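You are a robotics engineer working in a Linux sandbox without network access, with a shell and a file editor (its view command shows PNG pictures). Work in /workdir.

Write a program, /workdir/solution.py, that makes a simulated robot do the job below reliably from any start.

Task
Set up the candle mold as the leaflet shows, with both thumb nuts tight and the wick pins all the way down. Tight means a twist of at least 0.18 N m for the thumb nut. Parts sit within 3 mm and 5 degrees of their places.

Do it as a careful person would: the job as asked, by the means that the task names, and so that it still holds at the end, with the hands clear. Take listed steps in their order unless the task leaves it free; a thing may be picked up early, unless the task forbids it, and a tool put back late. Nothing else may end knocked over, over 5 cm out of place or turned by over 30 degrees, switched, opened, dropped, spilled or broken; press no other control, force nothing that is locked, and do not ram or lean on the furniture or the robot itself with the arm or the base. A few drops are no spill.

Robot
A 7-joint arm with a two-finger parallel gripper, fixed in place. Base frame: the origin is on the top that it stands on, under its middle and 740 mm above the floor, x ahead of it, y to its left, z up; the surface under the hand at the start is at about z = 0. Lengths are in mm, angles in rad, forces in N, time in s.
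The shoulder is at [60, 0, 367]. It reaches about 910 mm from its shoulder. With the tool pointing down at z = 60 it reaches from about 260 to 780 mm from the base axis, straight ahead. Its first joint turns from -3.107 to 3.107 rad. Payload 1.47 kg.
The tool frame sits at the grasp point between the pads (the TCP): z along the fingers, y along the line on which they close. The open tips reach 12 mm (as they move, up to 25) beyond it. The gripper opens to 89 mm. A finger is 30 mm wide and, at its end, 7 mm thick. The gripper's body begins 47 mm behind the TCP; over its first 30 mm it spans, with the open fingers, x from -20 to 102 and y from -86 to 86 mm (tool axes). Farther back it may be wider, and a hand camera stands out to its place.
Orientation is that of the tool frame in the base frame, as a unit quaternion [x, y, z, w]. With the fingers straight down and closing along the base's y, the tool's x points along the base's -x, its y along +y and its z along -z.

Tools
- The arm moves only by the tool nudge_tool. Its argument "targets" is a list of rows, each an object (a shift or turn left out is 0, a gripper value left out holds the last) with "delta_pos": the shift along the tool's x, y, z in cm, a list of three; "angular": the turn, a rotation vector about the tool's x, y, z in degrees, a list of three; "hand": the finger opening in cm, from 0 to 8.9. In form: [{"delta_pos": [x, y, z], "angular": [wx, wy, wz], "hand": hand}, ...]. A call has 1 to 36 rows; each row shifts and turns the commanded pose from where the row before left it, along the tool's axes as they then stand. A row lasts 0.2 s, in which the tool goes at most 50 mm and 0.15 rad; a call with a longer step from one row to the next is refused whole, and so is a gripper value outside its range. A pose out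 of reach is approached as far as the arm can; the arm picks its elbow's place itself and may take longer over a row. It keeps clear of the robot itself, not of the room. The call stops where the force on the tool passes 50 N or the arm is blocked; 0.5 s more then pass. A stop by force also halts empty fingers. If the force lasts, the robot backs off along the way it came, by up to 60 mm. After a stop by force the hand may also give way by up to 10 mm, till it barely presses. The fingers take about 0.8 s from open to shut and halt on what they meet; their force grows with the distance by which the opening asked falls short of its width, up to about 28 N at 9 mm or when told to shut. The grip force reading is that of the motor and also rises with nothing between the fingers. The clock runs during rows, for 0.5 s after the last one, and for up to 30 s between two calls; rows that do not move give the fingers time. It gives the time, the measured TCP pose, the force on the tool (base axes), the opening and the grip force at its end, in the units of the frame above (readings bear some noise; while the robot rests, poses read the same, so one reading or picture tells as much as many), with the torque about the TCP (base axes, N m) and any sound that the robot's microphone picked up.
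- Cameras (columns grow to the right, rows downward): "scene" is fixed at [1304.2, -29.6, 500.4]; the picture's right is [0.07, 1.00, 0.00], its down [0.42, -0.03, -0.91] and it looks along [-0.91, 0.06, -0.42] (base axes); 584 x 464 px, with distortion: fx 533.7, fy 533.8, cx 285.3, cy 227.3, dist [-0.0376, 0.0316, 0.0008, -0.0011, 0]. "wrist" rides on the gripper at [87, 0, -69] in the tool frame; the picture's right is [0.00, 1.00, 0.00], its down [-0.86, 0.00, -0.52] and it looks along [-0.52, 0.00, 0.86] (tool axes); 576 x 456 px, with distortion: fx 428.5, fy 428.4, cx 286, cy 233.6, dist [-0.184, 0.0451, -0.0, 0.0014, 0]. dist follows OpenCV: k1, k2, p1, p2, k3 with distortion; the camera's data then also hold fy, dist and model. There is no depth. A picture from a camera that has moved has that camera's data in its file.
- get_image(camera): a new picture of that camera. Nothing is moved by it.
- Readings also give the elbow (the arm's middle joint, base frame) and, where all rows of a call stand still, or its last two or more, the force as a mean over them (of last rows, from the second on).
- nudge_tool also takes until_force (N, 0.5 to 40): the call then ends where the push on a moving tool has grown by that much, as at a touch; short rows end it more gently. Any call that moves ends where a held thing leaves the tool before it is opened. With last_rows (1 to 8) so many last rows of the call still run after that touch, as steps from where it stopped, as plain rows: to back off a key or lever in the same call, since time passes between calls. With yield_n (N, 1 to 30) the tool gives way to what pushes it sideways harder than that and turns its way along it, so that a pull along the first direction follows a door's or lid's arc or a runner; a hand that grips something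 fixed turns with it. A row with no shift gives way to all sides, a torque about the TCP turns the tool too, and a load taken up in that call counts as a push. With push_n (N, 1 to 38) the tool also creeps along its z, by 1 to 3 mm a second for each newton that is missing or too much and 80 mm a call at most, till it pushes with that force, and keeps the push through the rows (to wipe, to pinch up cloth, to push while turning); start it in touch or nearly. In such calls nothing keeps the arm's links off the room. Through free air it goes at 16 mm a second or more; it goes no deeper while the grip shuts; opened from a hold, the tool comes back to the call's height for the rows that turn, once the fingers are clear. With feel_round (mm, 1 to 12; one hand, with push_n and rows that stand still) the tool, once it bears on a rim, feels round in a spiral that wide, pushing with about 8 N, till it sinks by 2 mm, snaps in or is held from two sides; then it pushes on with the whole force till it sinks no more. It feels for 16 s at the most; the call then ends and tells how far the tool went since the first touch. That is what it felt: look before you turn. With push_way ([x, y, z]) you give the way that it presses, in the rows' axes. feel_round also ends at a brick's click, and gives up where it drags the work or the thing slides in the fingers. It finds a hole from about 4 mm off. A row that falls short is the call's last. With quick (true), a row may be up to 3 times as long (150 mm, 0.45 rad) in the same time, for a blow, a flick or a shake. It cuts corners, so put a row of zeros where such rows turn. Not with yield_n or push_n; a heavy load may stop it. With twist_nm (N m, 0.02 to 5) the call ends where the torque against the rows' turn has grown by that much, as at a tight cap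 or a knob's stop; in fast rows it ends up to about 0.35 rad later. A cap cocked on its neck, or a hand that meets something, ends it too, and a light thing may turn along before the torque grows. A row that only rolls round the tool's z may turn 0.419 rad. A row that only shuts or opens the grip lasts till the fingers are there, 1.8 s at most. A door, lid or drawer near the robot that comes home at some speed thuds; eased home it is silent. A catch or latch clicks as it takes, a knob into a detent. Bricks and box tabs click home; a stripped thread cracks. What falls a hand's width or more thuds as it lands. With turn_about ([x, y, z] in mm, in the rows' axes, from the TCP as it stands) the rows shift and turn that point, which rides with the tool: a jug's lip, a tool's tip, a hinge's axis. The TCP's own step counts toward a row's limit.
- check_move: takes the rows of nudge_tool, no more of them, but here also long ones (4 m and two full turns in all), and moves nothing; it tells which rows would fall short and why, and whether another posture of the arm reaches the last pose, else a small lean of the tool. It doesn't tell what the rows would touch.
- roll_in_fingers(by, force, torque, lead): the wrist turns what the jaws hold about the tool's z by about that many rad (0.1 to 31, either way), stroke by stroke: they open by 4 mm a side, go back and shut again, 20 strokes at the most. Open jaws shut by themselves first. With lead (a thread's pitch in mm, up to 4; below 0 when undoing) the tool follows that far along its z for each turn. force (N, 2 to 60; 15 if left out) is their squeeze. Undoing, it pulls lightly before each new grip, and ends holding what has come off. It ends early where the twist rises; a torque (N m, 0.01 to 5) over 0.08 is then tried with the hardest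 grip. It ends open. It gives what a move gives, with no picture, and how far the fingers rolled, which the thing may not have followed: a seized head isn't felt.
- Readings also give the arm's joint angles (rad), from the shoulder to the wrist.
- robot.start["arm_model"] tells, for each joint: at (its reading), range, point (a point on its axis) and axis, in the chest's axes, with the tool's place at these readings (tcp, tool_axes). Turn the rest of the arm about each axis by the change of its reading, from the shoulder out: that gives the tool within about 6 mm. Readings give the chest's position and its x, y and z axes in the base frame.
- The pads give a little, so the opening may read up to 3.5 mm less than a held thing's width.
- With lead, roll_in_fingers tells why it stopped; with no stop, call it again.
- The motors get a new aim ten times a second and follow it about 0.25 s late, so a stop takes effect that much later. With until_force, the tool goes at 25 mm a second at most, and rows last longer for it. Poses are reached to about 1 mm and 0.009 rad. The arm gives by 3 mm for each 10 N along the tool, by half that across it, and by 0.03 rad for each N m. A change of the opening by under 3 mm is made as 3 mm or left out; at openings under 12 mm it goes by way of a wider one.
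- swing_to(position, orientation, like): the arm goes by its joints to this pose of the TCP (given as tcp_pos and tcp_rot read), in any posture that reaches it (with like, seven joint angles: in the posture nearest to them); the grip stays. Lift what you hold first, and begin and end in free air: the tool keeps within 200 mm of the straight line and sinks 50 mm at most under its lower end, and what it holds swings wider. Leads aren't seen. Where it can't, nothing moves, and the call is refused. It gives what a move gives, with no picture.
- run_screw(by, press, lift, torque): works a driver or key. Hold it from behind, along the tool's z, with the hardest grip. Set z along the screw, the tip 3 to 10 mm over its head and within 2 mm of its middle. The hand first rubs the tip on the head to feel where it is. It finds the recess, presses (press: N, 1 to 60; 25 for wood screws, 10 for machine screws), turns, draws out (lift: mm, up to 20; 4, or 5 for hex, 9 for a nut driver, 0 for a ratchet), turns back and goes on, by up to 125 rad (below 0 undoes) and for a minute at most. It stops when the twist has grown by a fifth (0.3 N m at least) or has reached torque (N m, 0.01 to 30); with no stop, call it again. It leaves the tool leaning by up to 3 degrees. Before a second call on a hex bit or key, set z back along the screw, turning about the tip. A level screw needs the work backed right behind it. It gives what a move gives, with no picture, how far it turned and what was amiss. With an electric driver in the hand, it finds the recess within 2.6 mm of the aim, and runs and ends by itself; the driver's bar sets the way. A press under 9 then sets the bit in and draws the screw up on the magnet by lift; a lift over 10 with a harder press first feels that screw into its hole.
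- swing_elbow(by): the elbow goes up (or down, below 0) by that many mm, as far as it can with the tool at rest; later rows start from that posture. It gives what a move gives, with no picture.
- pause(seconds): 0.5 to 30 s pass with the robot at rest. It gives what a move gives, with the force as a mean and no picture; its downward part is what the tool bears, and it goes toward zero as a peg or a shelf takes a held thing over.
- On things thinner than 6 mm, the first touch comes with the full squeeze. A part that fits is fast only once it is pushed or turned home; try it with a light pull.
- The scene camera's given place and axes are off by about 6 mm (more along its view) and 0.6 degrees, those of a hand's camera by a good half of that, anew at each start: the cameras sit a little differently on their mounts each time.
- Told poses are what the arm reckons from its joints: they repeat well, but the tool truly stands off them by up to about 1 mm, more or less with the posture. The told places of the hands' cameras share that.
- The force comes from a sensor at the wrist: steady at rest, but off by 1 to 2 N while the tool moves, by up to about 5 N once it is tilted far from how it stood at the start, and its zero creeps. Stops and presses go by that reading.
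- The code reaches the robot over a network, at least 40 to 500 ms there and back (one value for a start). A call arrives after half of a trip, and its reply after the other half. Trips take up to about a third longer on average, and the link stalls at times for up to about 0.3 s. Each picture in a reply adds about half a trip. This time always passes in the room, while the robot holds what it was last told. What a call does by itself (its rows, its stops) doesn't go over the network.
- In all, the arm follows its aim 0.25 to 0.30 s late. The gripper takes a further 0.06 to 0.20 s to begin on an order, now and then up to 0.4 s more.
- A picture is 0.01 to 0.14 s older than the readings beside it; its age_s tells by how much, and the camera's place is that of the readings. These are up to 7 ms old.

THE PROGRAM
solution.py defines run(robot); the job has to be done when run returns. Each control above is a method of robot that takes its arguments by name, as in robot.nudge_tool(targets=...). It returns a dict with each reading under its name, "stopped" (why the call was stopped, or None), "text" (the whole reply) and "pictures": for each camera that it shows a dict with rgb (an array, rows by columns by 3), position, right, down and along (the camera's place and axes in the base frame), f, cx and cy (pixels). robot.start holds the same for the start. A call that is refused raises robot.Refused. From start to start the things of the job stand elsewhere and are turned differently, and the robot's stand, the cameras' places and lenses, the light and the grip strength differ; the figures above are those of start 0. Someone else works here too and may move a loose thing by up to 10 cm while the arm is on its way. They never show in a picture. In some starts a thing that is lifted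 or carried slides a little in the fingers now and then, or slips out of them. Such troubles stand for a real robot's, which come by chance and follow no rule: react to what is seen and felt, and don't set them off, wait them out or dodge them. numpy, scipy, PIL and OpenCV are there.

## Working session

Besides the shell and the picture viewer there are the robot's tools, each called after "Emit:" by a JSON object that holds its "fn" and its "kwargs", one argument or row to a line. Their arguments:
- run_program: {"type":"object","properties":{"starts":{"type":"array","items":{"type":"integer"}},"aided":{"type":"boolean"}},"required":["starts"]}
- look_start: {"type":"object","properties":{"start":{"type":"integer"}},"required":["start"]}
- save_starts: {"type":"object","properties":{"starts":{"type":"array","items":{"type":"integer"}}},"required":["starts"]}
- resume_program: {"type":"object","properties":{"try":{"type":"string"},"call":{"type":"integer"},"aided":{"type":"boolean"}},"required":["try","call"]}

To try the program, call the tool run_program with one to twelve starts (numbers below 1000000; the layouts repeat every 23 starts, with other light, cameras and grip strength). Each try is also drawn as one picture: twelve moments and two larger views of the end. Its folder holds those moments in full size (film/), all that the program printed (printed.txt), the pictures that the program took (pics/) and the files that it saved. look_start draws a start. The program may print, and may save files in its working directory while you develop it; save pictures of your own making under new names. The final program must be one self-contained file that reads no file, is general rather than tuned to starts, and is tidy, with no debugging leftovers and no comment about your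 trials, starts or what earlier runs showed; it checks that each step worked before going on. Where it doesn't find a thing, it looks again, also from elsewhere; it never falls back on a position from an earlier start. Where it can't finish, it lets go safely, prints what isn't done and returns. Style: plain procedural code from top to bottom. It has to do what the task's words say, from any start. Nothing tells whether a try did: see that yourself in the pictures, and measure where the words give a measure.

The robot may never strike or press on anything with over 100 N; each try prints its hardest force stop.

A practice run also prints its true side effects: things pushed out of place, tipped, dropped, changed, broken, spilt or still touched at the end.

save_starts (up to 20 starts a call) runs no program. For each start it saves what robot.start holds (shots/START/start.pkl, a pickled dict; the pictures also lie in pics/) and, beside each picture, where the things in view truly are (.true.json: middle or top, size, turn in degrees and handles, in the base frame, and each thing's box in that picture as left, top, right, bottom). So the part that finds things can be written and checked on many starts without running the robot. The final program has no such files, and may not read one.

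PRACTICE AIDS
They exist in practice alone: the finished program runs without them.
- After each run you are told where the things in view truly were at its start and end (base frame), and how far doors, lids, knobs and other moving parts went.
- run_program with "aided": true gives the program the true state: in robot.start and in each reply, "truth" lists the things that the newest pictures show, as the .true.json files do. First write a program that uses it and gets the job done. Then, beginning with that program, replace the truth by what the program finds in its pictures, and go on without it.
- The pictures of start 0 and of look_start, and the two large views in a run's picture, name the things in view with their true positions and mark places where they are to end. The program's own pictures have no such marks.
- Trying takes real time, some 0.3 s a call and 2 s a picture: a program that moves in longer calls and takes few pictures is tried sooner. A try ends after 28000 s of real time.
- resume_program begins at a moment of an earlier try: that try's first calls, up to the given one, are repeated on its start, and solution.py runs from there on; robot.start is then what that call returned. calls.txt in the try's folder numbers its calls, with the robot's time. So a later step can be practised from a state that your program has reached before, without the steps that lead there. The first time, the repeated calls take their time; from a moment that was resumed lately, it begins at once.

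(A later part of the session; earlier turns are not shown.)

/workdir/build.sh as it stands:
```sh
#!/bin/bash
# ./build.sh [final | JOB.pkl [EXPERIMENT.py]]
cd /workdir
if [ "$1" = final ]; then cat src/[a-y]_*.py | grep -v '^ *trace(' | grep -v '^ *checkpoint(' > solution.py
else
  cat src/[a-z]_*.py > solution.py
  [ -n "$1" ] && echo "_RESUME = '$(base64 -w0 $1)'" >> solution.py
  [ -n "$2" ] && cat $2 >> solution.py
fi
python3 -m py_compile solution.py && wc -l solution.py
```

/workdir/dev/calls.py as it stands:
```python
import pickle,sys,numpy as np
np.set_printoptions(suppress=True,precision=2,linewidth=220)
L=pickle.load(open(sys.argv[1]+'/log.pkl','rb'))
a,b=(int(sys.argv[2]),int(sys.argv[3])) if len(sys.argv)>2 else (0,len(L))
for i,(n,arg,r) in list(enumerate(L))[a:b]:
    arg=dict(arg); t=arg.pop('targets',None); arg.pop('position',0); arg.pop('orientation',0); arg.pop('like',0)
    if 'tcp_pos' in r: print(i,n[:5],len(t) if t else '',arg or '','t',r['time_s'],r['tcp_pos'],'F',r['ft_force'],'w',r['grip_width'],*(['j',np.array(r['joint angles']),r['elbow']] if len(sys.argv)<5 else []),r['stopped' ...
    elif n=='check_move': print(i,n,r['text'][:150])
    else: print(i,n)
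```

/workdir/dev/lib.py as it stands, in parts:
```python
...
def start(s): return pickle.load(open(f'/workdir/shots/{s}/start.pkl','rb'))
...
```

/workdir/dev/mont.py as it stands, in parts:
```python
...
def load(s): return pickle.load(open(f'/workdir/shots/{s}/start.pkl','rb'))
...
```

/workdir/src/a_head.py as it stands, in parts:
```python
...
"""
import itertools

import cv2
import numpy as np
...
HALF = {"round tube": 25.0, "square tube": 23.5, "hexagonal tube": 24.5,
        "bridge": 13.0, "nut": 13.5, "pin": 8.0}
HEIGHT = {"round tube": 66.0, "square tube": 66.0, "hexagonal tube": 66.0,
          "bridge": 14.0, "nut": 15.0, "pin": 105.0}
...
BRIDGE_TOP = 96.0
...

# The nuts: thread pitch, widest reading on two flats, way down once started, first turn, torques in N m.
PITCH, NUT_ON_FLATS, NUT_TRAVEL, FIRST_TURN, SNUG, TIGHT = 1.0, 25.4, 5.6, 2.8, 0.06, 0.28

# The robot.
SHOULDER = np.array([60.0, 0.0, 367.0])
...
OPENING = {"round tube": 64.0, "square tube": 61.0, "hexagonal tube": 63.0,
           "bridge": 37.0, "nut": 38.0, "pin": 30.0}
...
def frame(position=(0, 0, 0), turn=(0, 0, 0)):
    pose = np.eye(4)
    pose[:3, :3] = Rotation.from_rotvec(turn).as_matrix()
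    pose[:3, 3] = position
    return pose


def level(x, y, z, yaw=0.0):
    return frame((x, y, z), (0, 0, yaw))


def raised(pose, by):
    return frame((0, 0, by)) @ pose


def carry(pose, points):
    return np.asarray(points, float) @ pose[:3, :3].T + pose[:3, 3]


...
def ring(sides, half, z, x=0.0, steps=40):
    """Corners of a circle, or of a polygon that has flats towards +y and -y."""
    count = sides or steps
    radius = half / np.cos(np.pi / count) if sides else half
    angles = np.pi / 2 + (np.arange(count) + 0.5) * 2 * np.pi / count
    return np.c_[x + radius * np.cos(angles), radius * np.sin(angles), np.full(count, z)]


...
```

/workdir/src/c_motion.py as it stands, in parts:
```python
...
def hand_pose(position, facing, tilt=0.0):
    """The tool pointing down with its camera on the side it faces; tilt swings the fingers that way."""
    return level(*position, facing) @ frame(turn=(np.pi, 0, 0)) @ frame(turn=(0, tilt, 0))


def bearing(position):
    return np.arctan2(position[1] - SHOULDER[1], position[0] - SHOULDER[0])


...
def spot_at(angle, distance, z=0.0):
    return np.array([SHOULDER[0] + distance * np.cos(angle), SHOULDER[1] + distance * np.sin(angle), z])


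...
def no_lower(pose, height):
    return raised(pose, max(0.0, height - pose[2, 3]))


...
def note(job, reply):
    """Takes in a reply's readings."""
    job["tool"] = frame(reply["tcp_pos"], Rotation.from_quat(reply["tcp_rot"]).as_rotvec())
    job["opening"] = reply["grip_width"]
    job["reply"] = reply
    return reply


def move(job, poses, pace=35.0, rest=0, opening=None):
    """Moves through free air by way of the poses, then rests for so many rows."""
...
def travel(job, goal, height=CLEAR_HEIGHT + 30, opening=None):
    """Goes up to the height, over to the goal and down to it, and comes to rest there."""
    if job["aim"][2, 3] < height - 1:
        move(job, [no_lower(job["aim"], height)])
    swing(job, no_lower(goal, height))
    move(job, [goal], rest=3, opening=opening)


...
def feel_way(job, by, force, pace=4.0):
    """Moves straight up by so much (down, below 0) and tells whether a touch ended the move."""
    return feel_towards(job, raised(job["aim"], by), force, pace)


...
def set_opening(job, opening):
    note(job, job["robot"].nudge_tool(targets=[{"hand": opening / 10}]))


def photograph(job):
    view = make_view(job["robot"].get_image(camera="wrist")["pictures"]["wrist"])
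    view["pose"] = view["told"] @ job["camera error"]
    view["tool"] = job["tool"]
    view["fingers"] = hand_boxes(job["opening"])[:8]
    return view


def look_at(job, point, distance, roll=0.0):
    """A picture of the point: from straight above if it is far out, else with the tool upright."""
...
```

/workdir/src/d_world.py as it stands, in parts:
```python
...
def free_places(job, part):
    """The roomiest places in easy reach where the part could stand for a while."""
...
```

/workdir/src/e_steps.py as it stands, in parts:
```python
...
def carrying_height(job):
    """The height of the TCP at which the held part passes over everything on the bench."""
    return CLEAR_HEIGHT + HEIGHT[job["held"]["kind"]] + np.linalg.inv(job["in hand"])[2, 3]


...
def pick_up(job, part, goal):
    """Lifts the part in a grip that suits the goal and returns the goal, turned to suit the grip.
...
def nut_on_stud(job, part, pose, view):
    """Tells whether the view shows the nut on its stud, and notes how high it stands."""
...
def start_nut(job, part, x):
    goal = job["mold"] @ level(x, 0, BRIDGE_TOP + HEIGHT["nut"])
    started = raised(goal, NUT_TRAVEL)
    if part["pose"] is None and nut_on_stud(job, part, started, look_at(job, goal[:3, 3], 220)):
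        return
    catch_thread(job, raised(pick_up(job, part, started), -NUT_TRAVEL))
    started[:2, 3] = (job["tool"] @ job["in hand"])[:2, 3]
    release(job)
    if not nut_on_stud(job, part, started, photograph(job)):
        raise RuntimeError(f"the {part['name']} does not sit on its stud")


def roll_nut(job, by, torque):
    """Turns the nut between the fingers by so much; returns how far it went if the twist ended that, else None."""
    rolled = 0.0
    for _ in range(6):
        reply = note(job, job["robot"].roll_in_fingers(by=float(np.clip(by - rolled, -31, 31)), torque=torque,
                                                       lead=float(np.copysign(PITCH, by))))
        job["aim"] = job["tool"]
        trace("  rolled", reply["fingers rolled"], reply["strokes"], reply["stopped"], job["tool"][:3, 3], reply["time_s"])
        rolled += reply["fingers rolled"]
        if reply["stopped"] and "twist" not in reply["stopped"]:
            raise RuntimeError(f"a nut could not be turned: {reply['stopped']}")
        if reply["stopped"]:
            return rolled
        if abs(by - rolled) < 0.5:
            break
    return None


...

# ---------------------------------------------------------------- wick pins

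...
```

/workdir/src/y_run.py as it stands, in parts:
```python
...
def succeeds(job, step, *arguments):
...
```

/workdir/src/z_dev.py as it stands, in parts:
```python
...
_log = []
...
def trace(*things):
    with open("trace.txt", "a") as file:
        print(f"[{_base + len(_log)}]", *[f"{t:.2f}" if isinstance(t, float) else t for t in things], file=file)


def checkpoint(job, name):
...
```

```bash
cd /workdir && cat > dev/t12.py <<'E'
import pickle,sys,numpy as np
run,a,b=sys.argv[1],int(sys.argv[2]),int(sys.argv[3])
L=pickle.load(open(run+'/log.pkl','rb'))
for i,(n,arg,r) in list(enumerate(L))[a:b]:
    if n.startswith('roll') or n=='get_image':
        T=r.get('truth',[])
        print(i,n[:4],*( [arg['by'].__round__(1),arg['torque'],r['fingers rolled'],r['strokes'],r['tcp_pos'][2],r['ft_torque']] if n[0]=='r' else []),[(t['name'][-6:],t['centre'],t['yaw'],t['tilt']) for t in T if 'nut' in t['name'] or 'bridge' in t['name']])
E
python3 dev/t12.py runs/018_start11 200 250; python3 - <<'E'
import pickle
L=pickle.load(open('/workdir/runs/018_start11/log.pkl','rb'))
for i in (217,218,226,234,242): print(L[i][2]['text'],'\n')
print(L[226][2]['truth'][0])
E
```

```text
203 get_ [('bridge', [350.0, 293.0, 89.0], 0.0, 0), ('mb nut', [475.0, 293.0, 109.0], 22.0, 0), ('mb nut', [225.0, 293.0, 109.0], -177.0, 0)]
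207 roll 12.6 0.06 12.566 6 127.7 [-0.08, -0.03, 0.0] [('bridge', [350.0, 293.0, 89.0], 0.0, 0), ('mb nut', [475.0, 293.0, 109.0], 22.0, 0), ('mb nut', [225.0, 293.0, 107.0], -177.0, 0)]
210 get_ [('bridge', [350.0, 293.0, 89.0], 0.0, 0), ('mb nut', [475.0, 293.0, 109.0], 22.0, 0), ('mb nut', [225.0, 293.0, 107.0], -177.0, 0)]
215 roll 31.0 0.06 19.024 7 124.7 [-0.14, -0.05, -0.01] [('bridge', [350.0, 293.0, 89.0], 0.0, 0), ('mb nut', [475.0, 293.0, 106.0], 9.0, 0), ('mb nut', [225.0, 293.0, 107.0], -177.0, 0)]
216 roll 31.0 0.06 15.708 6 122.6 [-0.13, 0.0, 0.0] [('bridge', [350.0, 293.0, 89.0], 0.0, 0), ('mb nut', [475.0, 293.0, 103.0], -178.0, 0), ('mb nut', [225.0, 293.0, 107.0], -177.0, 0)]
217 roll 25.3 0.06 1.763 3 122.6 [-0.09, 0.0, 0.01] [('bridge', [351.0, 293.0, 91.0], 0.0, 1), ('mb nut', [475.0, 293.0, 103.0], 71.0, 0), ('mb nut', [225.0, 293.0, 107.0], -177.0, 0)]
218 roll -4.5 0.28 -4.503 2 123.1 [-0.14, -0.02, -0.01] [('bridge', [350.0, 293.0, 90.0], 0.0, 1), ('mb nut', [475.0, 293.0, 104.0], -30.0, 0), ('mb nut', [225.0, 293.0, 107.0], -177.0, 0)]
221 get_ [('bridge', [350.0, 293.0, 90.0], 0.0, 1), ('mb nut', [475.0, 293.0, 104.0], -30.0, 0), ('mb nut', [225.0, 293.0, 107.0], -177.0, 0)]
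226 roll 31.0 0.28 8.954 6 126.8 [-0.13, -0.01, 0.01] [('bridge', [350.0, 293.0, 90.0], 0.0, 1), ('mb nut', [475.0, 293.0, 104.0], -30.0, 0), ('mb nut', [225.0, 293.0, 106.0], 11.0, 0)]
229 get_ [('bridge', [350.0, 293.0, 90.0], 0.0, 1), ('mb nut', [475.0, 293.0, 104.0], -30.0, 0), ('mb nut', [225.0, 293.0, 106.0], 11.0, 0)]
234 roll 31.0 0.28 5.376 4 123.5 [-0.12, -0.02, 0.01] [('bridge', [350.0, 293.0, 90.0], 0.0, 1), ('mb nut', [475.0, 293.0, 103.0], -12.0, 0), ('mb nut', [225.0, 293.0, 106.0], 11.0, 0)]
237 get_ [('bridge', [350.0, 293.0, 90.0], 0.0, 1), ('mb nut', [475.0, 293.0, 103.0], -12.0, 0), ('mb nut', [225.0, 293.0, 106.0], 11.0, 0)]
242 roll 31.0 0.28 0.367 2 126.3 [-0.13, 0.06, 0.0] [('bridge', [350.0, 293.0, 90.0], 0.0, 1), ('mb nut', [475.0, 293.0, 103.0], -12.0, 0), ('mb nut', [225.0, 293.0, 106.0], 7.0, 0)]
245 get_ [('bridge', [350.0, 293.0, 90.0], 0.0, 1), ('mb nut', [475.0, 293.0, 103.0], -12.0, 0), ('mb nut', [225.0, 293.0, 106.0], 7.0, 0)]
time_s: 586.6
tcp_pos: [474.3, 293.6, 122.6]
tcp_rot: [0.973, -0.23, -0.002, 0.001]
ft_force: [0.1, 0.6, -0.1]
mean force: [0.1, 0.56, -0.11]
ft_torque: [-0.09, 0.0, 0.01]
grip_width: 37.8
gripper_force: 0.0
joint angles: [0.658, 0.45, -0.042, 2.089, 0.035, 0.607, 1.054]
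elbow: [200.1, 105.0, 607.9]
chest position: [0.1, 0.1, 367.0]
chest axes: [[1.0, 0.0, 0.0], [0.0, 1.0, 0.0], [0.0, 0.0, 1.0]]
fingers rolled: 1.763
strokes: 3
stopped: the twist at the wrist rose to the torque asked for 

time_s: 598.6
tcp_pos: [474.9, 293.4, 123.1]
tcp_rot: [-0.432, 0.902, 0.0, -0.003]
ft_force: [-0.1, 0.9, 0.1]
mean force: [-0.06, 0.76, 0.01]
ft_torque: [-0.14, -0.02, -0.01]
grip_width: 40.3
gripper_force: 0.0
joint angles: [-0.157, 0.637, 0.808, 2.047, -0.681, 0.75, -2.955]
elbow: [267.0, 5.8, 581.1]
chest position: [0.1, 0.1, 367.0]
chest axes: [[1.0, 0.0, 0.0], [0.0, 1.0, 0.0], [0.0, 0.0, 1.0]]
fingers rolled: -4.503
strokes: 2 

time_s: 657.2
tcp_pos: [224.4, 292.8, 126.8]
tcp_rot: [0.781, 0.625, 0.0, 0.004]
ft_force: [0.1, 0.8, -0.1]
mean force: [0.06, 0.87, -0.1]
ft_torque: [-0.13, -0.01, 0.01]
grip_width: 39.0
gripper_force: 0.0
joint angles: [0.679, 0.012, 0.38, 2.73, -0.031, 0.403, -0.262]
elbow: [89.1, 47.9, 659.0]
chest position: [0.1, 0.1, 367.0]
chest axes: [[1.0, 0.0, 0.0], [0.0, 1.0, 0.0], [0.0, 0.0, 1.0]]
fingers rolled: 8.954
strokes: 6
stopped: the twist at the wrist rose to the torque asked for 

time_s: 696.2
tcp_pos: [474.5, 292.9, 123.5]
tcp_rot: [0.769, -0.639, 0.002, 0.003]
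ft_force: [0.0, 0.8, -0.2]
mean force: [0.07, 0.79, -0.21]
ft_torque: [-0.12, -0.02, 0.01]
grip_width: 38.4
gripper_force: 0.0
joint angles: [0.908, 0.468, -0.293, 2.084, 0.218, 0.623, 1.852]
elbow: [181.0, 130.2, 606.0]
chest position: [0.1, 0.1, 367.0]
chest axes: [[1.0, 0.0, 0.0], [0.0, 1.0, 0.0], [0.0, 0.0, 1.0]]
fingers rolled: 5.376
strokes: 4
stopped: the twist at the wrist rose to the torque asked for 

time_s: 720.4
tcp_pos: [223.7, 292.4, 126.3]
tcp_rot: [0.964, 0.266, 0.0, 0.0]
ft_force: [0.5, 0.8, -0.3]
mean force: [0.48, 0.82, -0.17]
ft_torque: [-0.13, 0.06, 0.0]
grip_width: 40.3
gripper_force: 0.1
joint angles: [0.979, 0.01, 0.08, 2.735, -0.002, 0.394, 0.522]
elbow: [87.0, 48.0, 658.9]
chest position: [0.1, 0.1, 367.0]
chest axes: [[1.0, 0.0, 0.0], [0.0, 1.0, 0.0], [0.0, 0.0, 1.0]]
fingers rolled: 0.367
strokes: 2
stopped: the twist at the wrist rose to the torque asked for 

{'name': 'round mold tube', 'centre': [278.0, 293.0, 49.0], 'size': [50.0, 50.0, 66.0], 'yaw': 116.0, 'tilt': 0, 'foot_top_z': [16.0, 82.0]}
```

```bash
cd /workdir && cat > dev/t13.py <<'E'
import pickle,sys,numpy as np,glob
for run in sorted(glob.glob(sys.argv[1]+'*')):
    L=pickle.load(open(run+'/log.pkl','rb'))
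    print(run); prev={}
    out=[]
    for i,(n,arg,r) in enumerate(L):
        if n.startswith('roll') and 'tcp_pos' in r:
            T=r.get('truth',[])
            nut=min([t for t in T if 'nut' in t['name']],key=lambda t:np.hypot(*(np.array(t['centre'][:2])-r['tcp_pos'][:2])),default=None)
            b=[t for t in T if 'bridge' in t['name']]
            side=tuple(np.round(np.array(r['tcp_pos'][:2])/60).astype(int)); prev.setdefault(side,len(prev))
            out.append(f"{'AB'[min(prev[side],1)]}{r['fingers rolled']:.1f}{'' if not r['stopped'] else '*' if 'twist' in r['stopped'] else '!'}[{nut['centre'][2]:.0f},{nut['yaw']:.0f};{b[0]['centre'][2]:.0f}/{b[0]['tilt']}]" if nut and b else '?')
    print('  ',' '.join(out))
E
python3 dev/t13.py runs/018
```

```text
runs/018_start0
   A12.6[107,-84;89/0] B19.0[106,-67;89/0] B15.7[103,112;89/0] B1.9*[103,-3;91/1] B-4.5[104,-103;89/0] A18.2[104,-53;89/0] A4.9*[103,17;89/0] B2.6*[103,83;89/0] A0.4*[103,17;89/0]
runs/018_start1
   A12.6[107,4;89/0] B18.5[106,-179;89/0] B15.7[104,1;89/0] B2.5*[103,-143;90/1] B-4.5[104,114;90/1] A19.0[104,-20;89/0] A4.1*[103,107;89/0] B2.5*[103,-42;89/0] A3.4*[103,107;89/0] B0.4*[103,-49;89/0]
runs/018_start10
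   A11.7[107,40;89/0] A0.9[107,-10;89/0] B19.2[106,74;89/0] B12.7*[104,55;89/0] B-4.5[105,-46;89/0] A11.7[105,32;89/0] A12.1*[103,48;90/0] B7.1*[104,177;89/0] A0.2*[103,48;89/0]
runs/018_start11
   A12.6[107,-177;89/0] B19.0[106,9;89/0] B15.7[103,-178;89/0] B1.8*[103,71;91/1] B-4.5[104,-30;90/1] A9.0*[106,11;90/1] B5.4*[103,-12;90/1] A0.4*[106,7;90/1]
runs/018_start12
   A12.6[107,-38;89/0] B18.5[106,143;89/0] B15.7[104,-39;89/0] B2.3*[103,165;91/1] B-4.5[104,65;90/1] A8.8*[106,163;89/0] B4.5*[103,-176;90/1] A6.8![104,92;89/0] B0.0*[103,-175;89/0] B-0.2*[103,-175;89/0] A5.5*[104,140;89/0] B0.4*[103,-175;89/0] A0.0*[104,133;89/0]
runs/018_start17
   A12.6[107,3;89/0] B19.0[106,-88;89/0] B15.7[103,92;89/0] B2.0*[103,-21;91/1] B-4.5[104,-120;89/0] A18.3[104,23;89/0] A4.7*[103,103;89/0] B2.5*[103,80;89/0] A0.4*[103,102;89/0]
runs/018_start18
   
runs/018_start19
   A12.6[107,-12;89/0] B18.9[106,149;89/0] B15.9[103,-48;89/0] B1.8*[103,-163;91/1] B-4.5[104,96;90/1] A8.4*[106,-173;89/0] B4.3*[103,-151;90/1] A9.5*[104,-99;89/0] B2.0*[103,-151;89/0] A2.8*[104,150;89/0] B0.4*[103,-151;89/0]
runs/018_start4
   A12.6[107,45;89/0] B18.5[106,-83;89/0] B15.7[104,96;89/0] B2.3*[103,-50;90/1] B-4.5[104,-140;90/1] A8.8*[106,-104;89/0] B4.5*[103,-40;90/1] A10.2*[104,-48;89/0] B0.4*[103,-39;89/0]
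runs/018_start6
   A12.6[107,-88;89/0] B19.0[106,138;89/0] B15.7[103,-42;89/0] B1.5*[103,-154;91/1] B-4.5[104,104;89/0] A18.3[104,-67;89/0] A4.7*[103,13;89/0] B2.1![103,-69;89/0] B0.0*[103,-69;89/0] B-0.2*[103,-63;89/0] A0.4*[103,13;89/0] B0.8*[103,-69;89/0] A0.4*[103,13;89/0]
runs/018_start7
   A12.6[107,138;89/0] B18.9[106,38;89/0] B15.7[103,-142;89/0] B1.9*[103,95;91/1] B-4.5[104,3;90/1] A8.4*[106,-9;89/0] B4.2*[103,113;90/1] A9.5![104,77;89/0] B0.0*[103,114;89/0] B-2.4*[103,114;89/0] A1.2*[104,37;89/0] B0.2*[103,114;89/0] A2.8*[104,-51;89/0] B0.2*[103,114;89/0]
runs/018_start9
   
```

```bash
cd /workdir && cat runs/018_start9/trace.txt | sed -n '11,200p' | cut -c1-150 | grep -v -e 'check every' -e 'in hand' | head -50; python3 dev/calls.py runs/018_start9 122 140 | cut -c1-230
```

```text
[29] == 0 t 50.20
[29]   plan bridge 3.91 tilt 0.00 at [ 0.    0.   13.35] rolls -0.00 0.23
[29] == 1 t 50.20
[29]   plan round tube 0.96 tilt -0.30 at [ 1.81  0.   -6.96] rolls 0.37 0.02
[33]   seen [-0.48  0.45  0.  ] [ 0.  0. -0.]
[38]   gripped 50.00 moved [ 0.33 -0.9   0.61] off [-0.46 -0.97 -0.43] fit 0.97
[47]   seat 0 0 0.62 [-0.1, -0.2, 0.7]
[51]   confirm round tube [0.47 0.44 0.61] 0.24 fit 1.00 1.00
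[51] == 2 t 107.10
[51]   plan square tube 0.15 tilt 0.00 at [ 0.    0.   -9.95] rolls 0.74 0.23
[55]   seen [ 0.78 -0.74  0.  ] [-0. -0. -0.]
[60]   gripped 46.80 moved [ 0.38 -0.62  0.46] off [ 0.2  -0.56  0.42] fit 0.92
[69]   seat 0 0 0.66 [-0.4, -0.3, 0.6]
[73]   confirm square tube [0.33 0.3  0.76] -0.12 fit 1.00 1.00
[73] == 3 t 146.10
[73]   plan hexagonal tube 1.90 tilt -0.30 at [ 1.85  0.   -6.81] rolls 0.57 0.19
[77]   seen [-0.6  0.7  0. ] [0. 0. 0.]
[81] !! the fingers did not close on the hexagonal tube
[83]   plan hexagonal tube 1.90 tilt -0.30 at [ 1.85  0.   -6.81] rolls 0.57 0.19
[87]   found hexagonal tube [196.52  70.09] 43.28
[87]   seen [-87.52  13.27  -0.  ] [ 0.   -0.    1.25]
[87]   plan hexagonal tube 3.20 tilt 0.54 at [-3.22  0.   -5.76] rolls -2.39 0.20
[91]   seen [-0.84  0.29 -0.  ] [ 0.  0. -0.]
[96]   gripped 48.80 moved [-0.05  0.11  0.94] off [1.95 0.29 0.69] fit 0.95
[99] !! it found no way there; nothing moved
[105]   put down True 1.13
[108]   plan hexagonal tube 0.08 tilt 0.00 at [  0.     0.   -10.23] rolls -0.35 0.20
[112]   seen [ 0.03 -1.6   0.  ] [-0.  0. -0.]
[117]   gripped 48.80 moved [-0.01 -0.48  0.42] off [-0.05 -0.71 -0.01] fit 0.98
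[126]   seat 0 0 0.22 [-1.3, -0.5, 0.4]
[130]   confirm hexagonal tube [0.11 0.18 0.96] -0.10 fit 1.00 1.00
[130] == 4 t 255.10
[130]   plan bridge 3.84 tilt 0.00 at [ 0.    0.   13.35] rolls -0.00 0.23
[134]   seen [-0.87  0.44 -0.  ] [0. 0. 0.]
[136] !! the hand met something on its way to the bridge
[138]   plan bridge 3.97 tilt 0.00 at [ 0.    0.   13.35] rolls -0.00 0.23
[142]   seen [ 0.09 -0.06  0.  ] [-0.  0. -0.]
[144] !! the hand met something on its way to the bridge
[146]   plan bridge 3.95 tilt 0.00 at [ 0.    0.   13.35] rolls -0.00 0.23
[150]   seen [-0.01  0.04 -0.  ] [ 0. -0.  0.]
[152] !! the hand met something on its way to the bridge
[154]   plan bridge 3.97 tilt 0.00 at [ 0.    0.   13.35] rolls -0.00 0.23
[158]   seen [ 0.08 -0.09  0.  ] [ 0.  0. -0.]
[160] !! the hand met something on its way to the bridge
[162]   plan bridge 3.94 tilt 0.00 at [ 0.    0.   13.35] rolls -0.00 0.23
[166]   seen [-0.04  0.15  0.  ] [-0. -0.  0.]
[168] !! the hand met something on its way to the bridge
[170]   plan bridge 3.98 tilt 0.00 at [ 0.    0.   13.35] rolls -0.00 0.23
[174]   seen [ 0.01 -0.01  0.  ] [ 0.  0. -0.]
[176] !! the hand met something on its way to the bridge
122 nudge 6  t 244.5 [522.0, 93.3, 90.1] F [0.1, -0.1, -0.5] w 48.8 j [ 0.21  0.45 -0.01  2.23  0.01  0.46  0.2 ] [230.0, 35.2, 609.0] 
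123 nudge 10 {'until_force': 5} t 247.4 [522.0, 92.8, 79.9] F [-0.3, -0.4, -0.5] w 48.8 j [ 0.21  0.47 -0.01  2.23  0.01  0.44  0.2 ] [236.0, 36.9, 604.0] 
124 nudge 7 {'until_force': 8} t 249.7 [521.7, 93.0, 72.0] F [-1.3, -0.5, 0.4] w 48.8 j [ 0.21  0.49 -0.01  2.23  0.01  0.42  0.2 ] [241.1, 38.0, 600.1] stopped in row 7: the force on the tool changed by as much as was asked; the 
125 get_image
126 nudge 1  t 251.4 [522.0, 93.1, 72.1] F [-0.4, 0.4, 0.4] w 62.5 j [ 0.21  0.49 -0.01  2.23  0.01  0.42  0.2 ] [241.1, 38.0, 600.1] 
127 nudge 4  t 253.0 [522.1, 93.5, 104.7] F [0.1, -0.3, -0.3] w 62.5 j [ 0.21  0.41 -0.01  2.24  0.01  0.5   0.2 ] [220.1, 33.0, 616.0] 
128 nudge 6  t 255.1 [522.9, 93.3, 166.0] F [-0.1, 0.2, 0.3] w 62.5 j [ 0.21  0.26 -0.01  2.23  0.    0.66  0.2 ] [183.0, 26.2, 636.9] 
129 get_image
130 swing   t 256.8 [465.4, 2.8, 166.0] F [0.3, -0.4, 0.1] w 62.5 j [ 0.08  0.08 -0.08  2.48  0.01  0.59 -0.01] [134.9, 2.0, 654.9] 
131 nudge 5  t 259.1 [465.8, 3.6, 163.4] F [0.4, -0.3, 0.5] w 88.4 j [ 0.09  0.09 -0.07  2.48  0.01  0.58 -0.01] [137.9, 3.0, 653.9] 
132 check_move every row is in reach
133 get_image
134 nudge 2  t 261.9 [464.8, 3.8, 163.4] F [0.1, 0.1, 0.5] w 36.4 j [ 0.09  0.08 -0.07  2.48  0.01  0.58 -0.01] [137.0, 3.0, 654.9] 
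135 nudge 34 {'until_force': 5} t 269.4 [464.8, 3.5, 38.5] F [0.0, -0.3, 0.4] w 36.4 j [ 0.    0.47  0.01  2.45 -0.01  0.22  0.  ] [241.0, 1.0, 604.1] stopped in row 33: the force on the tool changed by as much as was asked; the c
136 nudge 1  t 270.8 [464.9, 3.4, 38.6] F [-0.1, -0.9, 0.5] w 48.4 j [ 0.    0.47  0.01  2.45 -0.    0.22 -0.  ] [241.1, 0.0, 604.0] 
137 nudge 9  t 273.5 [465.0, 3.8, 166.7] F [0.0, -0.3, -0.1] w 48.4 j [ 0.    0.07  0.01  2.48  0.    0.59 -0.  ] [133.9, 1.0, 655.0] 
138 swing   t 274.6 [465.1, 3.8, 166.4] F [0.1, -0.2, 0.3] w 48.4 j [ 0.    0.08  0.01  2.48  0.    0.59 -0.  ] [135.2, 1.0, 654.9] 
139 nudge 5  t 276.8 [465.1, 3.9, 163.3] F [0.1, 0.2, -0.2] w 88.4 j [ 0.    0.08  0.01  2.48  0.    0.58 -0.  ] [137.1, 1.1, 655.1] 
```

```bash
cd /workdir && ls runs/018_start9/film; python3 - <<'E'
import cv2,glob,numpy as np
fs=sorted(glob.glob('/workdir/runs/018_start9/film/*'))
ims=[cv2.imread(f) for f in fs]
print([i.shape for i in ims][:2])
sel=[i for i in ims[8:12]]
cv2.imwrite('/workdir/view/z.png',np.vstack([np.hstack(sel[:2]),np.hstack(sel[2:])]))
E
grep -l . runs/00*/printed.txt | head; ls runs/004_start0/pics | head -40
```

```text
00_0s.png
01_16s.png
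02_41s.png
03_76s.png
04_97s.png
05_114s.png
06_146s.png
07_181s.png
08_217s.png
09_255s.png
10_323s.png
11_363s.png
[(400, 640, 3), (400, 640, 3)]
runs/004_start0/printed.txt
runs/005_start0/printed.txt
runs/006_start0/printed.txt
runs/007_start0/printed.txt
runs/008_start0/printed.txt
runs/009_start0/printed.txt
000_scene.json
000_scene.png
000_wrist.json
000_wrist.png
002_wrist.json
002_wrist.png
004_wrist.json
004_wrist.png
007_wrist.json
007_wrist.png
009_wrist.json
009_wrist.png
011_wrist.json
011_wrist.png
014_wrist.json
014_wrist.png
016_wrist.json
016_wrist.png
018_wrist.json
018_wrist.png
021_wrist.json
021_wrist.png
023_wrist.json
023_wrist.png
027_wrist.json
027_wrist.png
029_wrist.json
029_wrist.png
032_wrist.json
032_wrist.png
034_wrist.json
034_wrist.png
```

View /workdir/view/z.png

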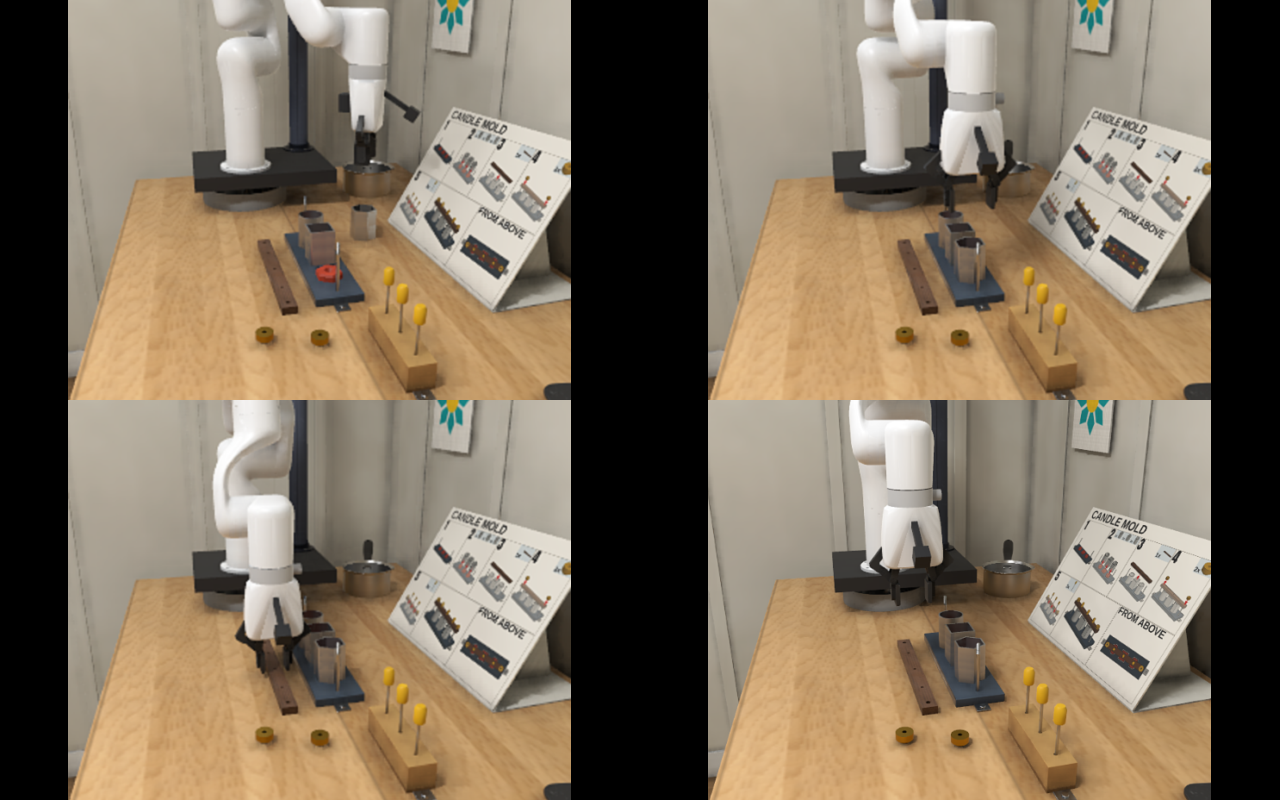

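```bash
cd /workdir && for s in 17 18; do grep -B3 -A2 -e 'left the tool' runs/018_start$s/trace.txt | cut -c1-140; done; python3 - <<'E'
import pickle,glob,numpy as np
for f in ['runs/018_start17','runs/018_start18','runs/017_start2','runs/013_start23']:
    L=pickle.load(open(f+'/log.pkl','rb'))
    closed=None
    for i,(n,a,r) in enumerate(L):
        if 'tcp_pos' in r:
            t=a.get('targets',[{}])
            if len(t)==1 and t[0].get('hand')==0: closed=(r['time_s'],r['tcp_pos'],r['grip_width'])
            if r.get('stopped') and 'left' in r['stopped']:
                print(f,i,n,'t',r['time_s'],r['tcp_pos'],r['grip_width'],r.get('heard'),'closed',closed)
                for j in (i,i+1,i+2,i+3):
                    T=[t for t in L[j][2].get('truth',[]) if abs(t['size'][0]-closed[2])<4 or abs(t['size'][1]-closed[2])<3]
                    print('     ',[(t['name'][:9],t['centre'],t['tilt']) for t in T if np.hypot(*(np.array(t['centre'][:2])-r['tcp_pos'][:2]))<250],L[j][2].get('heard'))
E
```

```text
[91]   check every row is in reach
[92]   seen [-0.16 -0.69  0.  ] [-0.  0.  0.]
[97]   gripped 49.20 moved [ 0.42 -0.57  0.44] off [ 0.23 -1.12  0.71] fit 1.00
[99] !! a move was stopped: stopped in row 4: the held thing left the tool; the commanded pose is now the measured one
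[103]   confirm hexagonal tube [-1.5  -0.63  0.13] -0.44 fit 0.12 1.00
[116]   found first pin [597.49 332.91] -20.06
--
[163]   check every row is in reach
[164]   seen [ 0.1  -0.09 -0.  ] [-0. -0. -0.]
[169]   gripped 25.20 moved [-0.02 -0.88 -0.12] off [ 0.36 -0.98 -1.55] fit 0.62
[172] !! a swing was stopped: the held thing left the tool; the commanded pose is now the measured one
[176]   nut at [0. 0.] 5.60 0.00
[189]   found first pin [597.59 333.1 ] -18.25
--
[218]   regrip 26.40 0.20
[221]   regrip 26.80 -0.20
[225]   gripped 24.80 moved [-0.09 -0.96 -0.01] off [ 0.34 -0.76  0.3 ] fit 0.84
[227] !! a move was stopped: stopped in row 1: the held thing left the tool; the commanded pose is now the measured one
[232]   nut at [1.18 0.26] -13.04 0.32
[245]   found first pin [597.41 332.97] -20.03
[31]   check every row is in reach
[32]   seen [-0.34 -0.65 -0.  ] [-0.  0.  0.]
[37]   gripped 26.00 moved [ 0.51 -0.56  0.79] off [ 0.14 -0.62  0.65] fit 0.81
[38] !! a move was stopped: stopped in row 3: the held thing left the tool; the commanded pose is now the measured one
[40] == 1 t 88.90
[40]   plan round tube 0.02 tilt 0.00 at [  0.     0.   -10.38] rolls 0.01 -0.12
--
[66]   check every row is in reach
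[67]   seen [-0.07  0.26  0.  ] [-0.  0.  0.]
[72]   gripped 46.90 moved [ 0.06 -0.25  0.55] off [ 2.23 -0.48  0.54] fit 0.90
[74] !! a move was stopped: stopped in row 4: the held thing left the tool; the commanded pose is now the measured one
[78]   confirm square tube [ 1.65 -1.29 -0.  ] 0.23 fit 0.19 1.00
[91]   found first pin [ 351.85 -283.89] -15.32
runs/018_start17 98 nudge_tool t 184.5 [340.7, 378.9, 190.8] 24.0 thud closed (181.0, [340.8, 379.5, 55.5], 49.2)
      [('round mol', [278.0, 293.0, 49.0], 0), ('square mo', [350.0, 293.0, 49.0], 0), ('hexagonal', [341.0, 379.0, 36.0], 0)] thud
      [('round mol', [278.0, 293.0, 49.0], 0), ('square mo', [350.0, 293.0, 49.0], 0), ('hexagonal', [339.0, 378.0, 33.0], 0)] None
      [('round mol', [278.0, 293.0, 49.0], 0), ('square mo', [350.0, 293.0, 49.0], 0), ('hexagonal', [339.0, 378.0, 33.0], 0)] None
      [('round mol', [278.0, 293.0, 49.0], 0), ('square mo', [350.0, 293.0, 49.0], 0), ('hexagonal', [339.0, 378.0, 33.0], 0)] None
runs/018_start17 171 swing_to t 309.3 [647.6, 195.9, 167.4] 0.0 thud closed (303.4, [662.6, 407.5, 30.7], 25.2)
      [('thumb nut', [646.0, 195.0, 8.0], 0), ('thumb nut', [524.0, 371.0, 8.0], 0)] thud
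      [('thumb nut', [646.0, 195.0, 8.0], 0), ('thumb nut', [524.0, 371.0, 8.0], 0)] None
      [('thumb nut', [646.0, 195.0, 8.0], 0), ('thumb nut', [524.0, 371.0, 8.0], 0)] None
      [('thumb nut', [646.0, 195.0, 8.0], 0), ('thumb nut', [524.0, 371.0, 8.0], 0)] None
runs/018_start17 226 nudge_tool t 398.6 [524.4, 370.2, 52.9] 0.0 None closed (396.1, [524.3, 369.8, 27.0], 24.8)
      [('wick brid', [350.0, 293.0, 89.0], 0), ('thumb nut', [524.0, 371.0, 8.0], 0)] None
      [('wick brid', [350.0, 293.0, 89.0], 0), ('thumb nut', [524.0, 371.0, 8.0], 0)] None
      [('wick brid', [350.0, 293.0, 89.0], 0), ('thumb nut', [524.0, 371.0, 8.0], 0)] None
      [('wick brid', [350.0, 293.0, 89.0], 0), ('thumb nut', [524.0, 371.0, 8.0], 0)] None
runs/018_start18 37 nudge_tool t 85.1 [552.5, -158.0, 47.5] 0.0 None closed (82.9, [553.0, -157.9, 27.5], 26.0)
      [('wick brid', [553.0, -157.0, 7.0], 0), ('thumb nut', [587.0, -45.0, 8.0], 0)] None
      [('wick brid', [553.0, -157.0, 7.0], 0), ('thumb nut', [587.0, -45.0, 8.0], 0)] None
      [('wick brid', [553.0, -157.0, 7.0], 0), ('thumb nut', [587.0, -45.0, 8.0], 0)] None
      [('wick brid', [553.0, -157.0, 7.0], 0), ('thumb nut', [587.0, -45.0, 8.0], 0)] None
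runs/018_start18 73 nudge_tool t 153.2 [810.2, -271.3, 191.2] 34.8 None closed (149.2, [810.5, -272.2, 60.5], 46.9)
      [('round mol', [672.0, -243.0, 49.0], 0), ('square mo', [777.0, -235.0, 32.0], 74)] None
      [('round mol', [672.0, -243.0, 49.0], 0), ('square mo', [778.0, -235.0, 32.0], 74)] None
      [('round mol', [672.0, -243.0, 49.0], 0), ('square mo', [778.0, -235.0, 32.0], 74)] None
      [('round mol', [672.0, -243.0, 49.0], 0), ('square mo', [778.0, -235.0, 32.0], 74)] None
runs/017_start2 43 nudge_tool t 84.6 [316.6, -382.3, 95.2] 0.0 None closed (75.8, [163.4, -195.3, 31.7], 25.9)
      [('wick brid', [405.0, -408.0, 7.0], 0), ('thumb nut', [402.0, -221.0, 8.0], 0)] None
      [('wick brid', [405.0, -408.0, 7.0], 0), ('thumb nut', [402.0, -221.0, 8.0], 0)] None
      [('wick brid', [405.0, -408.0, 7.0], 0), ('thumb nut', [402.0, -221.0, 8.0], 0)] None
      [('wick brid', [405.0, -408.0, 7.0], 0), ('thumb nut', [402.0, -221.0, 8.0], 0)] None
runs/017_start2 78 nudge_tool t 141.7 [314.0, -244.7, 188.7] 0.0 None closed (138.9, [313.8, -244.3, 55.9], 46.7)
      [('round mol', [439.0, -96.0, 49.0], 0), ('square mo', [254.0, -199.0, 24.0], 90)] None
      [('round mol', [439.0, -96.0, 49.0], 0), ('square mo', [254.0, -199.0, 24.0], 90)] None
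      [('round mol', [439.0, -96.0, 49.0], 0), ('square mo', [254.0, -199.0, 24.0], 90)] None
      [('round mol', [439.0, -96.0, 49.0], 0), ('square mo', [254.0, -199.0, 24.0], 90)] None
runs/013_start23 129 nudge_tool t 241.3 [622.8, 45.0, 164.0] 0.0 thud closed (238.2, [623.2, 45.0, 27.6], 24.8)
      [('wick brid', [451.0, 92.0, 89.0], 0), ('thumb nut', [764.0, -38.0, 8.0], 0), ('thumb nut', [682.0, 91.0, 8.0], 179)] thudTraceback (most recent call last):
  File "<stdin>", line 12, in <module>
IndexError: list index out of range
```

View /workdir/runs/018_start18/film.png

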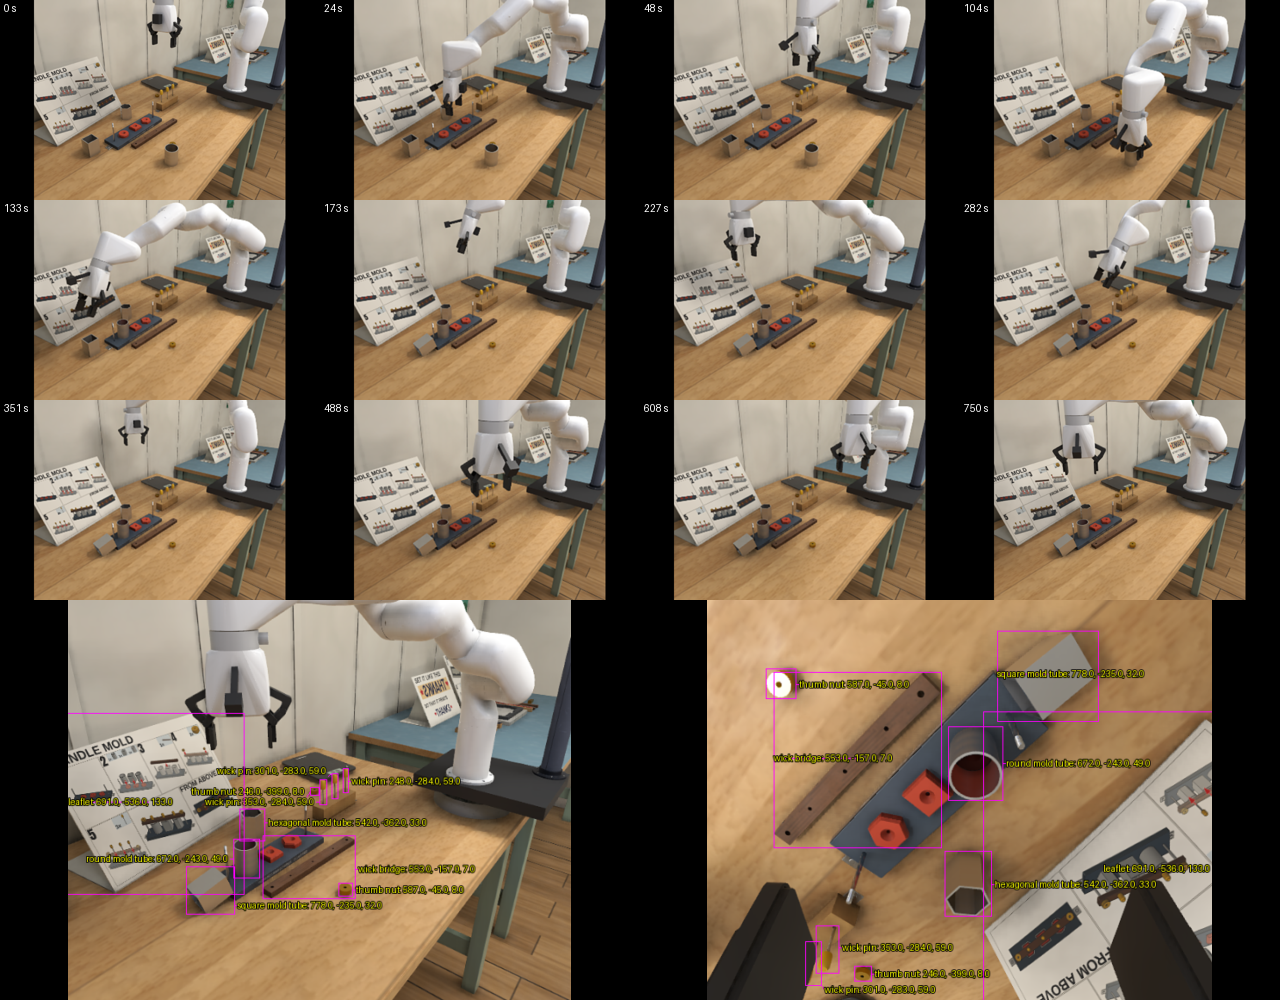

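```bash
cd /workdir && python3 - <<'E'
p='src/e_steps.py'; s=open(p).read()
old=s[s.index('def roll_nut('):s.index('# ---------------------------------------------------------------- wick pins')]
new='''def roll_nut(job, part, by):
    """Turns the nut between the fingers by so much, or till it is tight; returns the twist that ended it, or 0."""
    left = part["to go"] - by
    for _ in range(6):
        reply = note(job, job["robot"].roll_in_fingers(by=float(min(part["to go"] - left, 31)), torque=TWIST, lead=PITCH))
        job["aim"] = job["tool"]
        part["to go"] -= reply["fingers rolled"]
        trace("  rolled", reply["fingers rolled"], reply["strokes"], reply["stopped"], job["tool"][:3, 3], reply["time_s"])
        if reply["stopped"]:
            slipping = re.search(r"at about ([0-9.]+) N m", reply["stopped"])
            if not slipping and "twist" not in reply["stopped"]:
                raise RuntimeError(f"the {part['name']} could not be turned: {reply['stopped']}")
            return float(slipping[1]) if slipping else TWIST
        if part["to go"] < left + 0.5:
            break
    return 0.0


def turn_nut(job, part, by):
    """Turns a nut on its stud by so much at most, looks at it, and tells whether it is down and tight."""
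    pose, before = part["pose"], part["to go"]
    grasp = hand_pose(pose[:3, 3] + (0, 0, 13.5), bearing(pose[:3, 3]))
    travel(job, raised(grasp, 22), opening=OPENING["nut"])
    if feel_way(job, -22, 5):
        raise RuntimeError(f"the hand met something on its way to the {part['name']}")
    twist = roll_nut(job, part, by)
    set_opening(job, OPENING["nut"])
    move(job, [raised(job["aim"], 22)], 8, rest=3)
    expected = no_lower(raised(pose, (part["to go"] - before) * PITCH / (2 * np.pi)), BRIDGE_TOP + HEIGHT["nut"])
    if not nut_on_stud(job, part, expected, photograph(job)):
        part["pose"] = expected
        raise RuntimeError(f"the {part['name']} does not sit on its stud")
    return twist > TIGHT and part["pose"][2, 3] < BRIDGE_TOP + HEIGHT["nut"] + 1.8


def tighten_nuts(job, first, second):
    """A nut that bears down alone levers the bridge's other end up, so both are brought close to it first."""
    for part, short in ((first, 6.0), (second, 2.5)):
        if part["to go"] > short + 1:
            turn_nut(job, part, part["to go"] - short)
    tight = 0
    for part in (first, second) * 5:
        before = part["to go"]
        if not turn_nut(job, part, 40):
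            tight = 0
        elif before - part["to go"] > 1.5:
            tight = 1
        else:
            tight += 1
        if tight == 3:
            return
    raise RuntimeError("the nuts do not come tight on the bridge")


'''
s=s.replace(old,new)
s=s.replace('''    started = raised(goal, NUT_TRAVEL)
''','''    started, part["to go"] = raised(goal, NUT_TRAVEL), NUT_RUN
''')
open(p,'w').write(s)
p='src/a_head.py'; s=open(p).read()
s=s.replace('import itertools\n','import itertools\nimport re\n')
old=s[s.index('# The nuts: thread'):s.index('# The robot.')]
s=s.replace(old,'''# The nuts: thread pitch, widest reading on two flats, first turn, and from there the way and angle to the bridge.
PITCH, NUT_ON_FLATS, FIRST_TURN, NUT_TRAVEL, NUT_RUN = 1.0, 25.4, 2.8, 5.6, 34.4
# The twist that a nut is given and the least that counts as tight, in N m.
TWIST, TIGHT = 0.28, 0.21

''')
open(p,'w').write(s)
E
cat > exp/e3.py <<'E'


def _broadside(job):
    eye = np.array(job["robot"].start["pictures"]["scene"]["position"], float)
    angle = bearing(eye)
    spot = spot_at(angle, 640, 400)
    facing = np.arctan2(*(eye - spot)[1::-1])
    travel(job, hand_pose(spot, facing, 0.0), 380)
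    for opening in (89, 64, 37, 16, 0):
        move(job, [job["aim"]], rest=3, opening=opening)
        job["robot"].get_image(camera="scene")


def _lay(job, part, by):
    kind = part["kind"]
    pick_up(job, part, None if False else free_places(job, dict(part, kind="nut"))[0] @ level(0, 0, HEIGHT[kind] - 15))
    grip = np.linalg.inv(job["in hand"])
    tilt = np.arcsin(grip[2, 0]) + by
    rng = np.random.default_rng(int(job["reply"]["time_s"] * 10))
    place = free_places(job, dict(part, kind="round tube"))[rng.integers(3)][:3, 3]
    tool = hand_pose((place[0], place[1], 0), bearing(place) + rng.uniform(-1, 1), min(tilt, 1.2))
    corners = np.vstack([ring(0, HALF[kind] * 1.15, 0), ring(0, (1 if kind == "pin" else HALF[kind] * 1.15), -HEIGHT[kind])])
    low = carry(tool @ job["in hand"], corners)[:, 2].min()
    tool = raised(tool, 8 - low)
    travel(job, raised(tool, 130), carrying_height(job))
    feel_way(job, -130, 4, 6)
    job["held"] = None
    set_opening(job, OPENING[kind] + 20)
    move(job, [job["aim"] @ frame((0, 0, -40))])
    move(job, [no_lower(job["aim"], 200)])
    part["pose"] = level(place[0], place[1], 60)
    part["kind"], part["was"], part["placed"] = "round tube", kind, True


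def _pictures(job):
    set_opening(job, 89)
    for x, y in [(-180, -140), (-180, 90), (180, 90), (180, -140), (0, -260), (0, 110)]:
        look_at(job, carry(job["mold"], (x, y, 0)), 440)
    things = {}
    for call in _log[-18:]:
        for t in call[2].get("truth", []):
            if 20 < t.get("tilt", 0) < 160 and "leaflet" not in t["name"]:
                things[t["name"], round(t["centre"][0] / 30), round(t["centre"][1] / 30)] = t
    for t in things.values():
        trace("lying", t)
        for distance, roll in ((300, 0), (260, 1.2), (260, -1.2)):
            succeeds(job, look_at, np.array(t["centre"], float) + (6, -5, 0), distance, roll)


def do_steps(job):
    checkpoint(job, 0)
    succeeds(job, _broadside)
    parts = job["parts"]
    for part, by in ((parts[0], 0.85), (parts[1], 0.85), (parts[2], 0.85), (parts[6], 0.5), (parts[4], 1.15)):
        if not succeeds(job, _lay, part, by):
            succeeds(job, recover)
    checkpoint(job, 1)
    _pictures(job)
E
./build.sh "" exp/e3.py
```

```text
1438 solution.py
```

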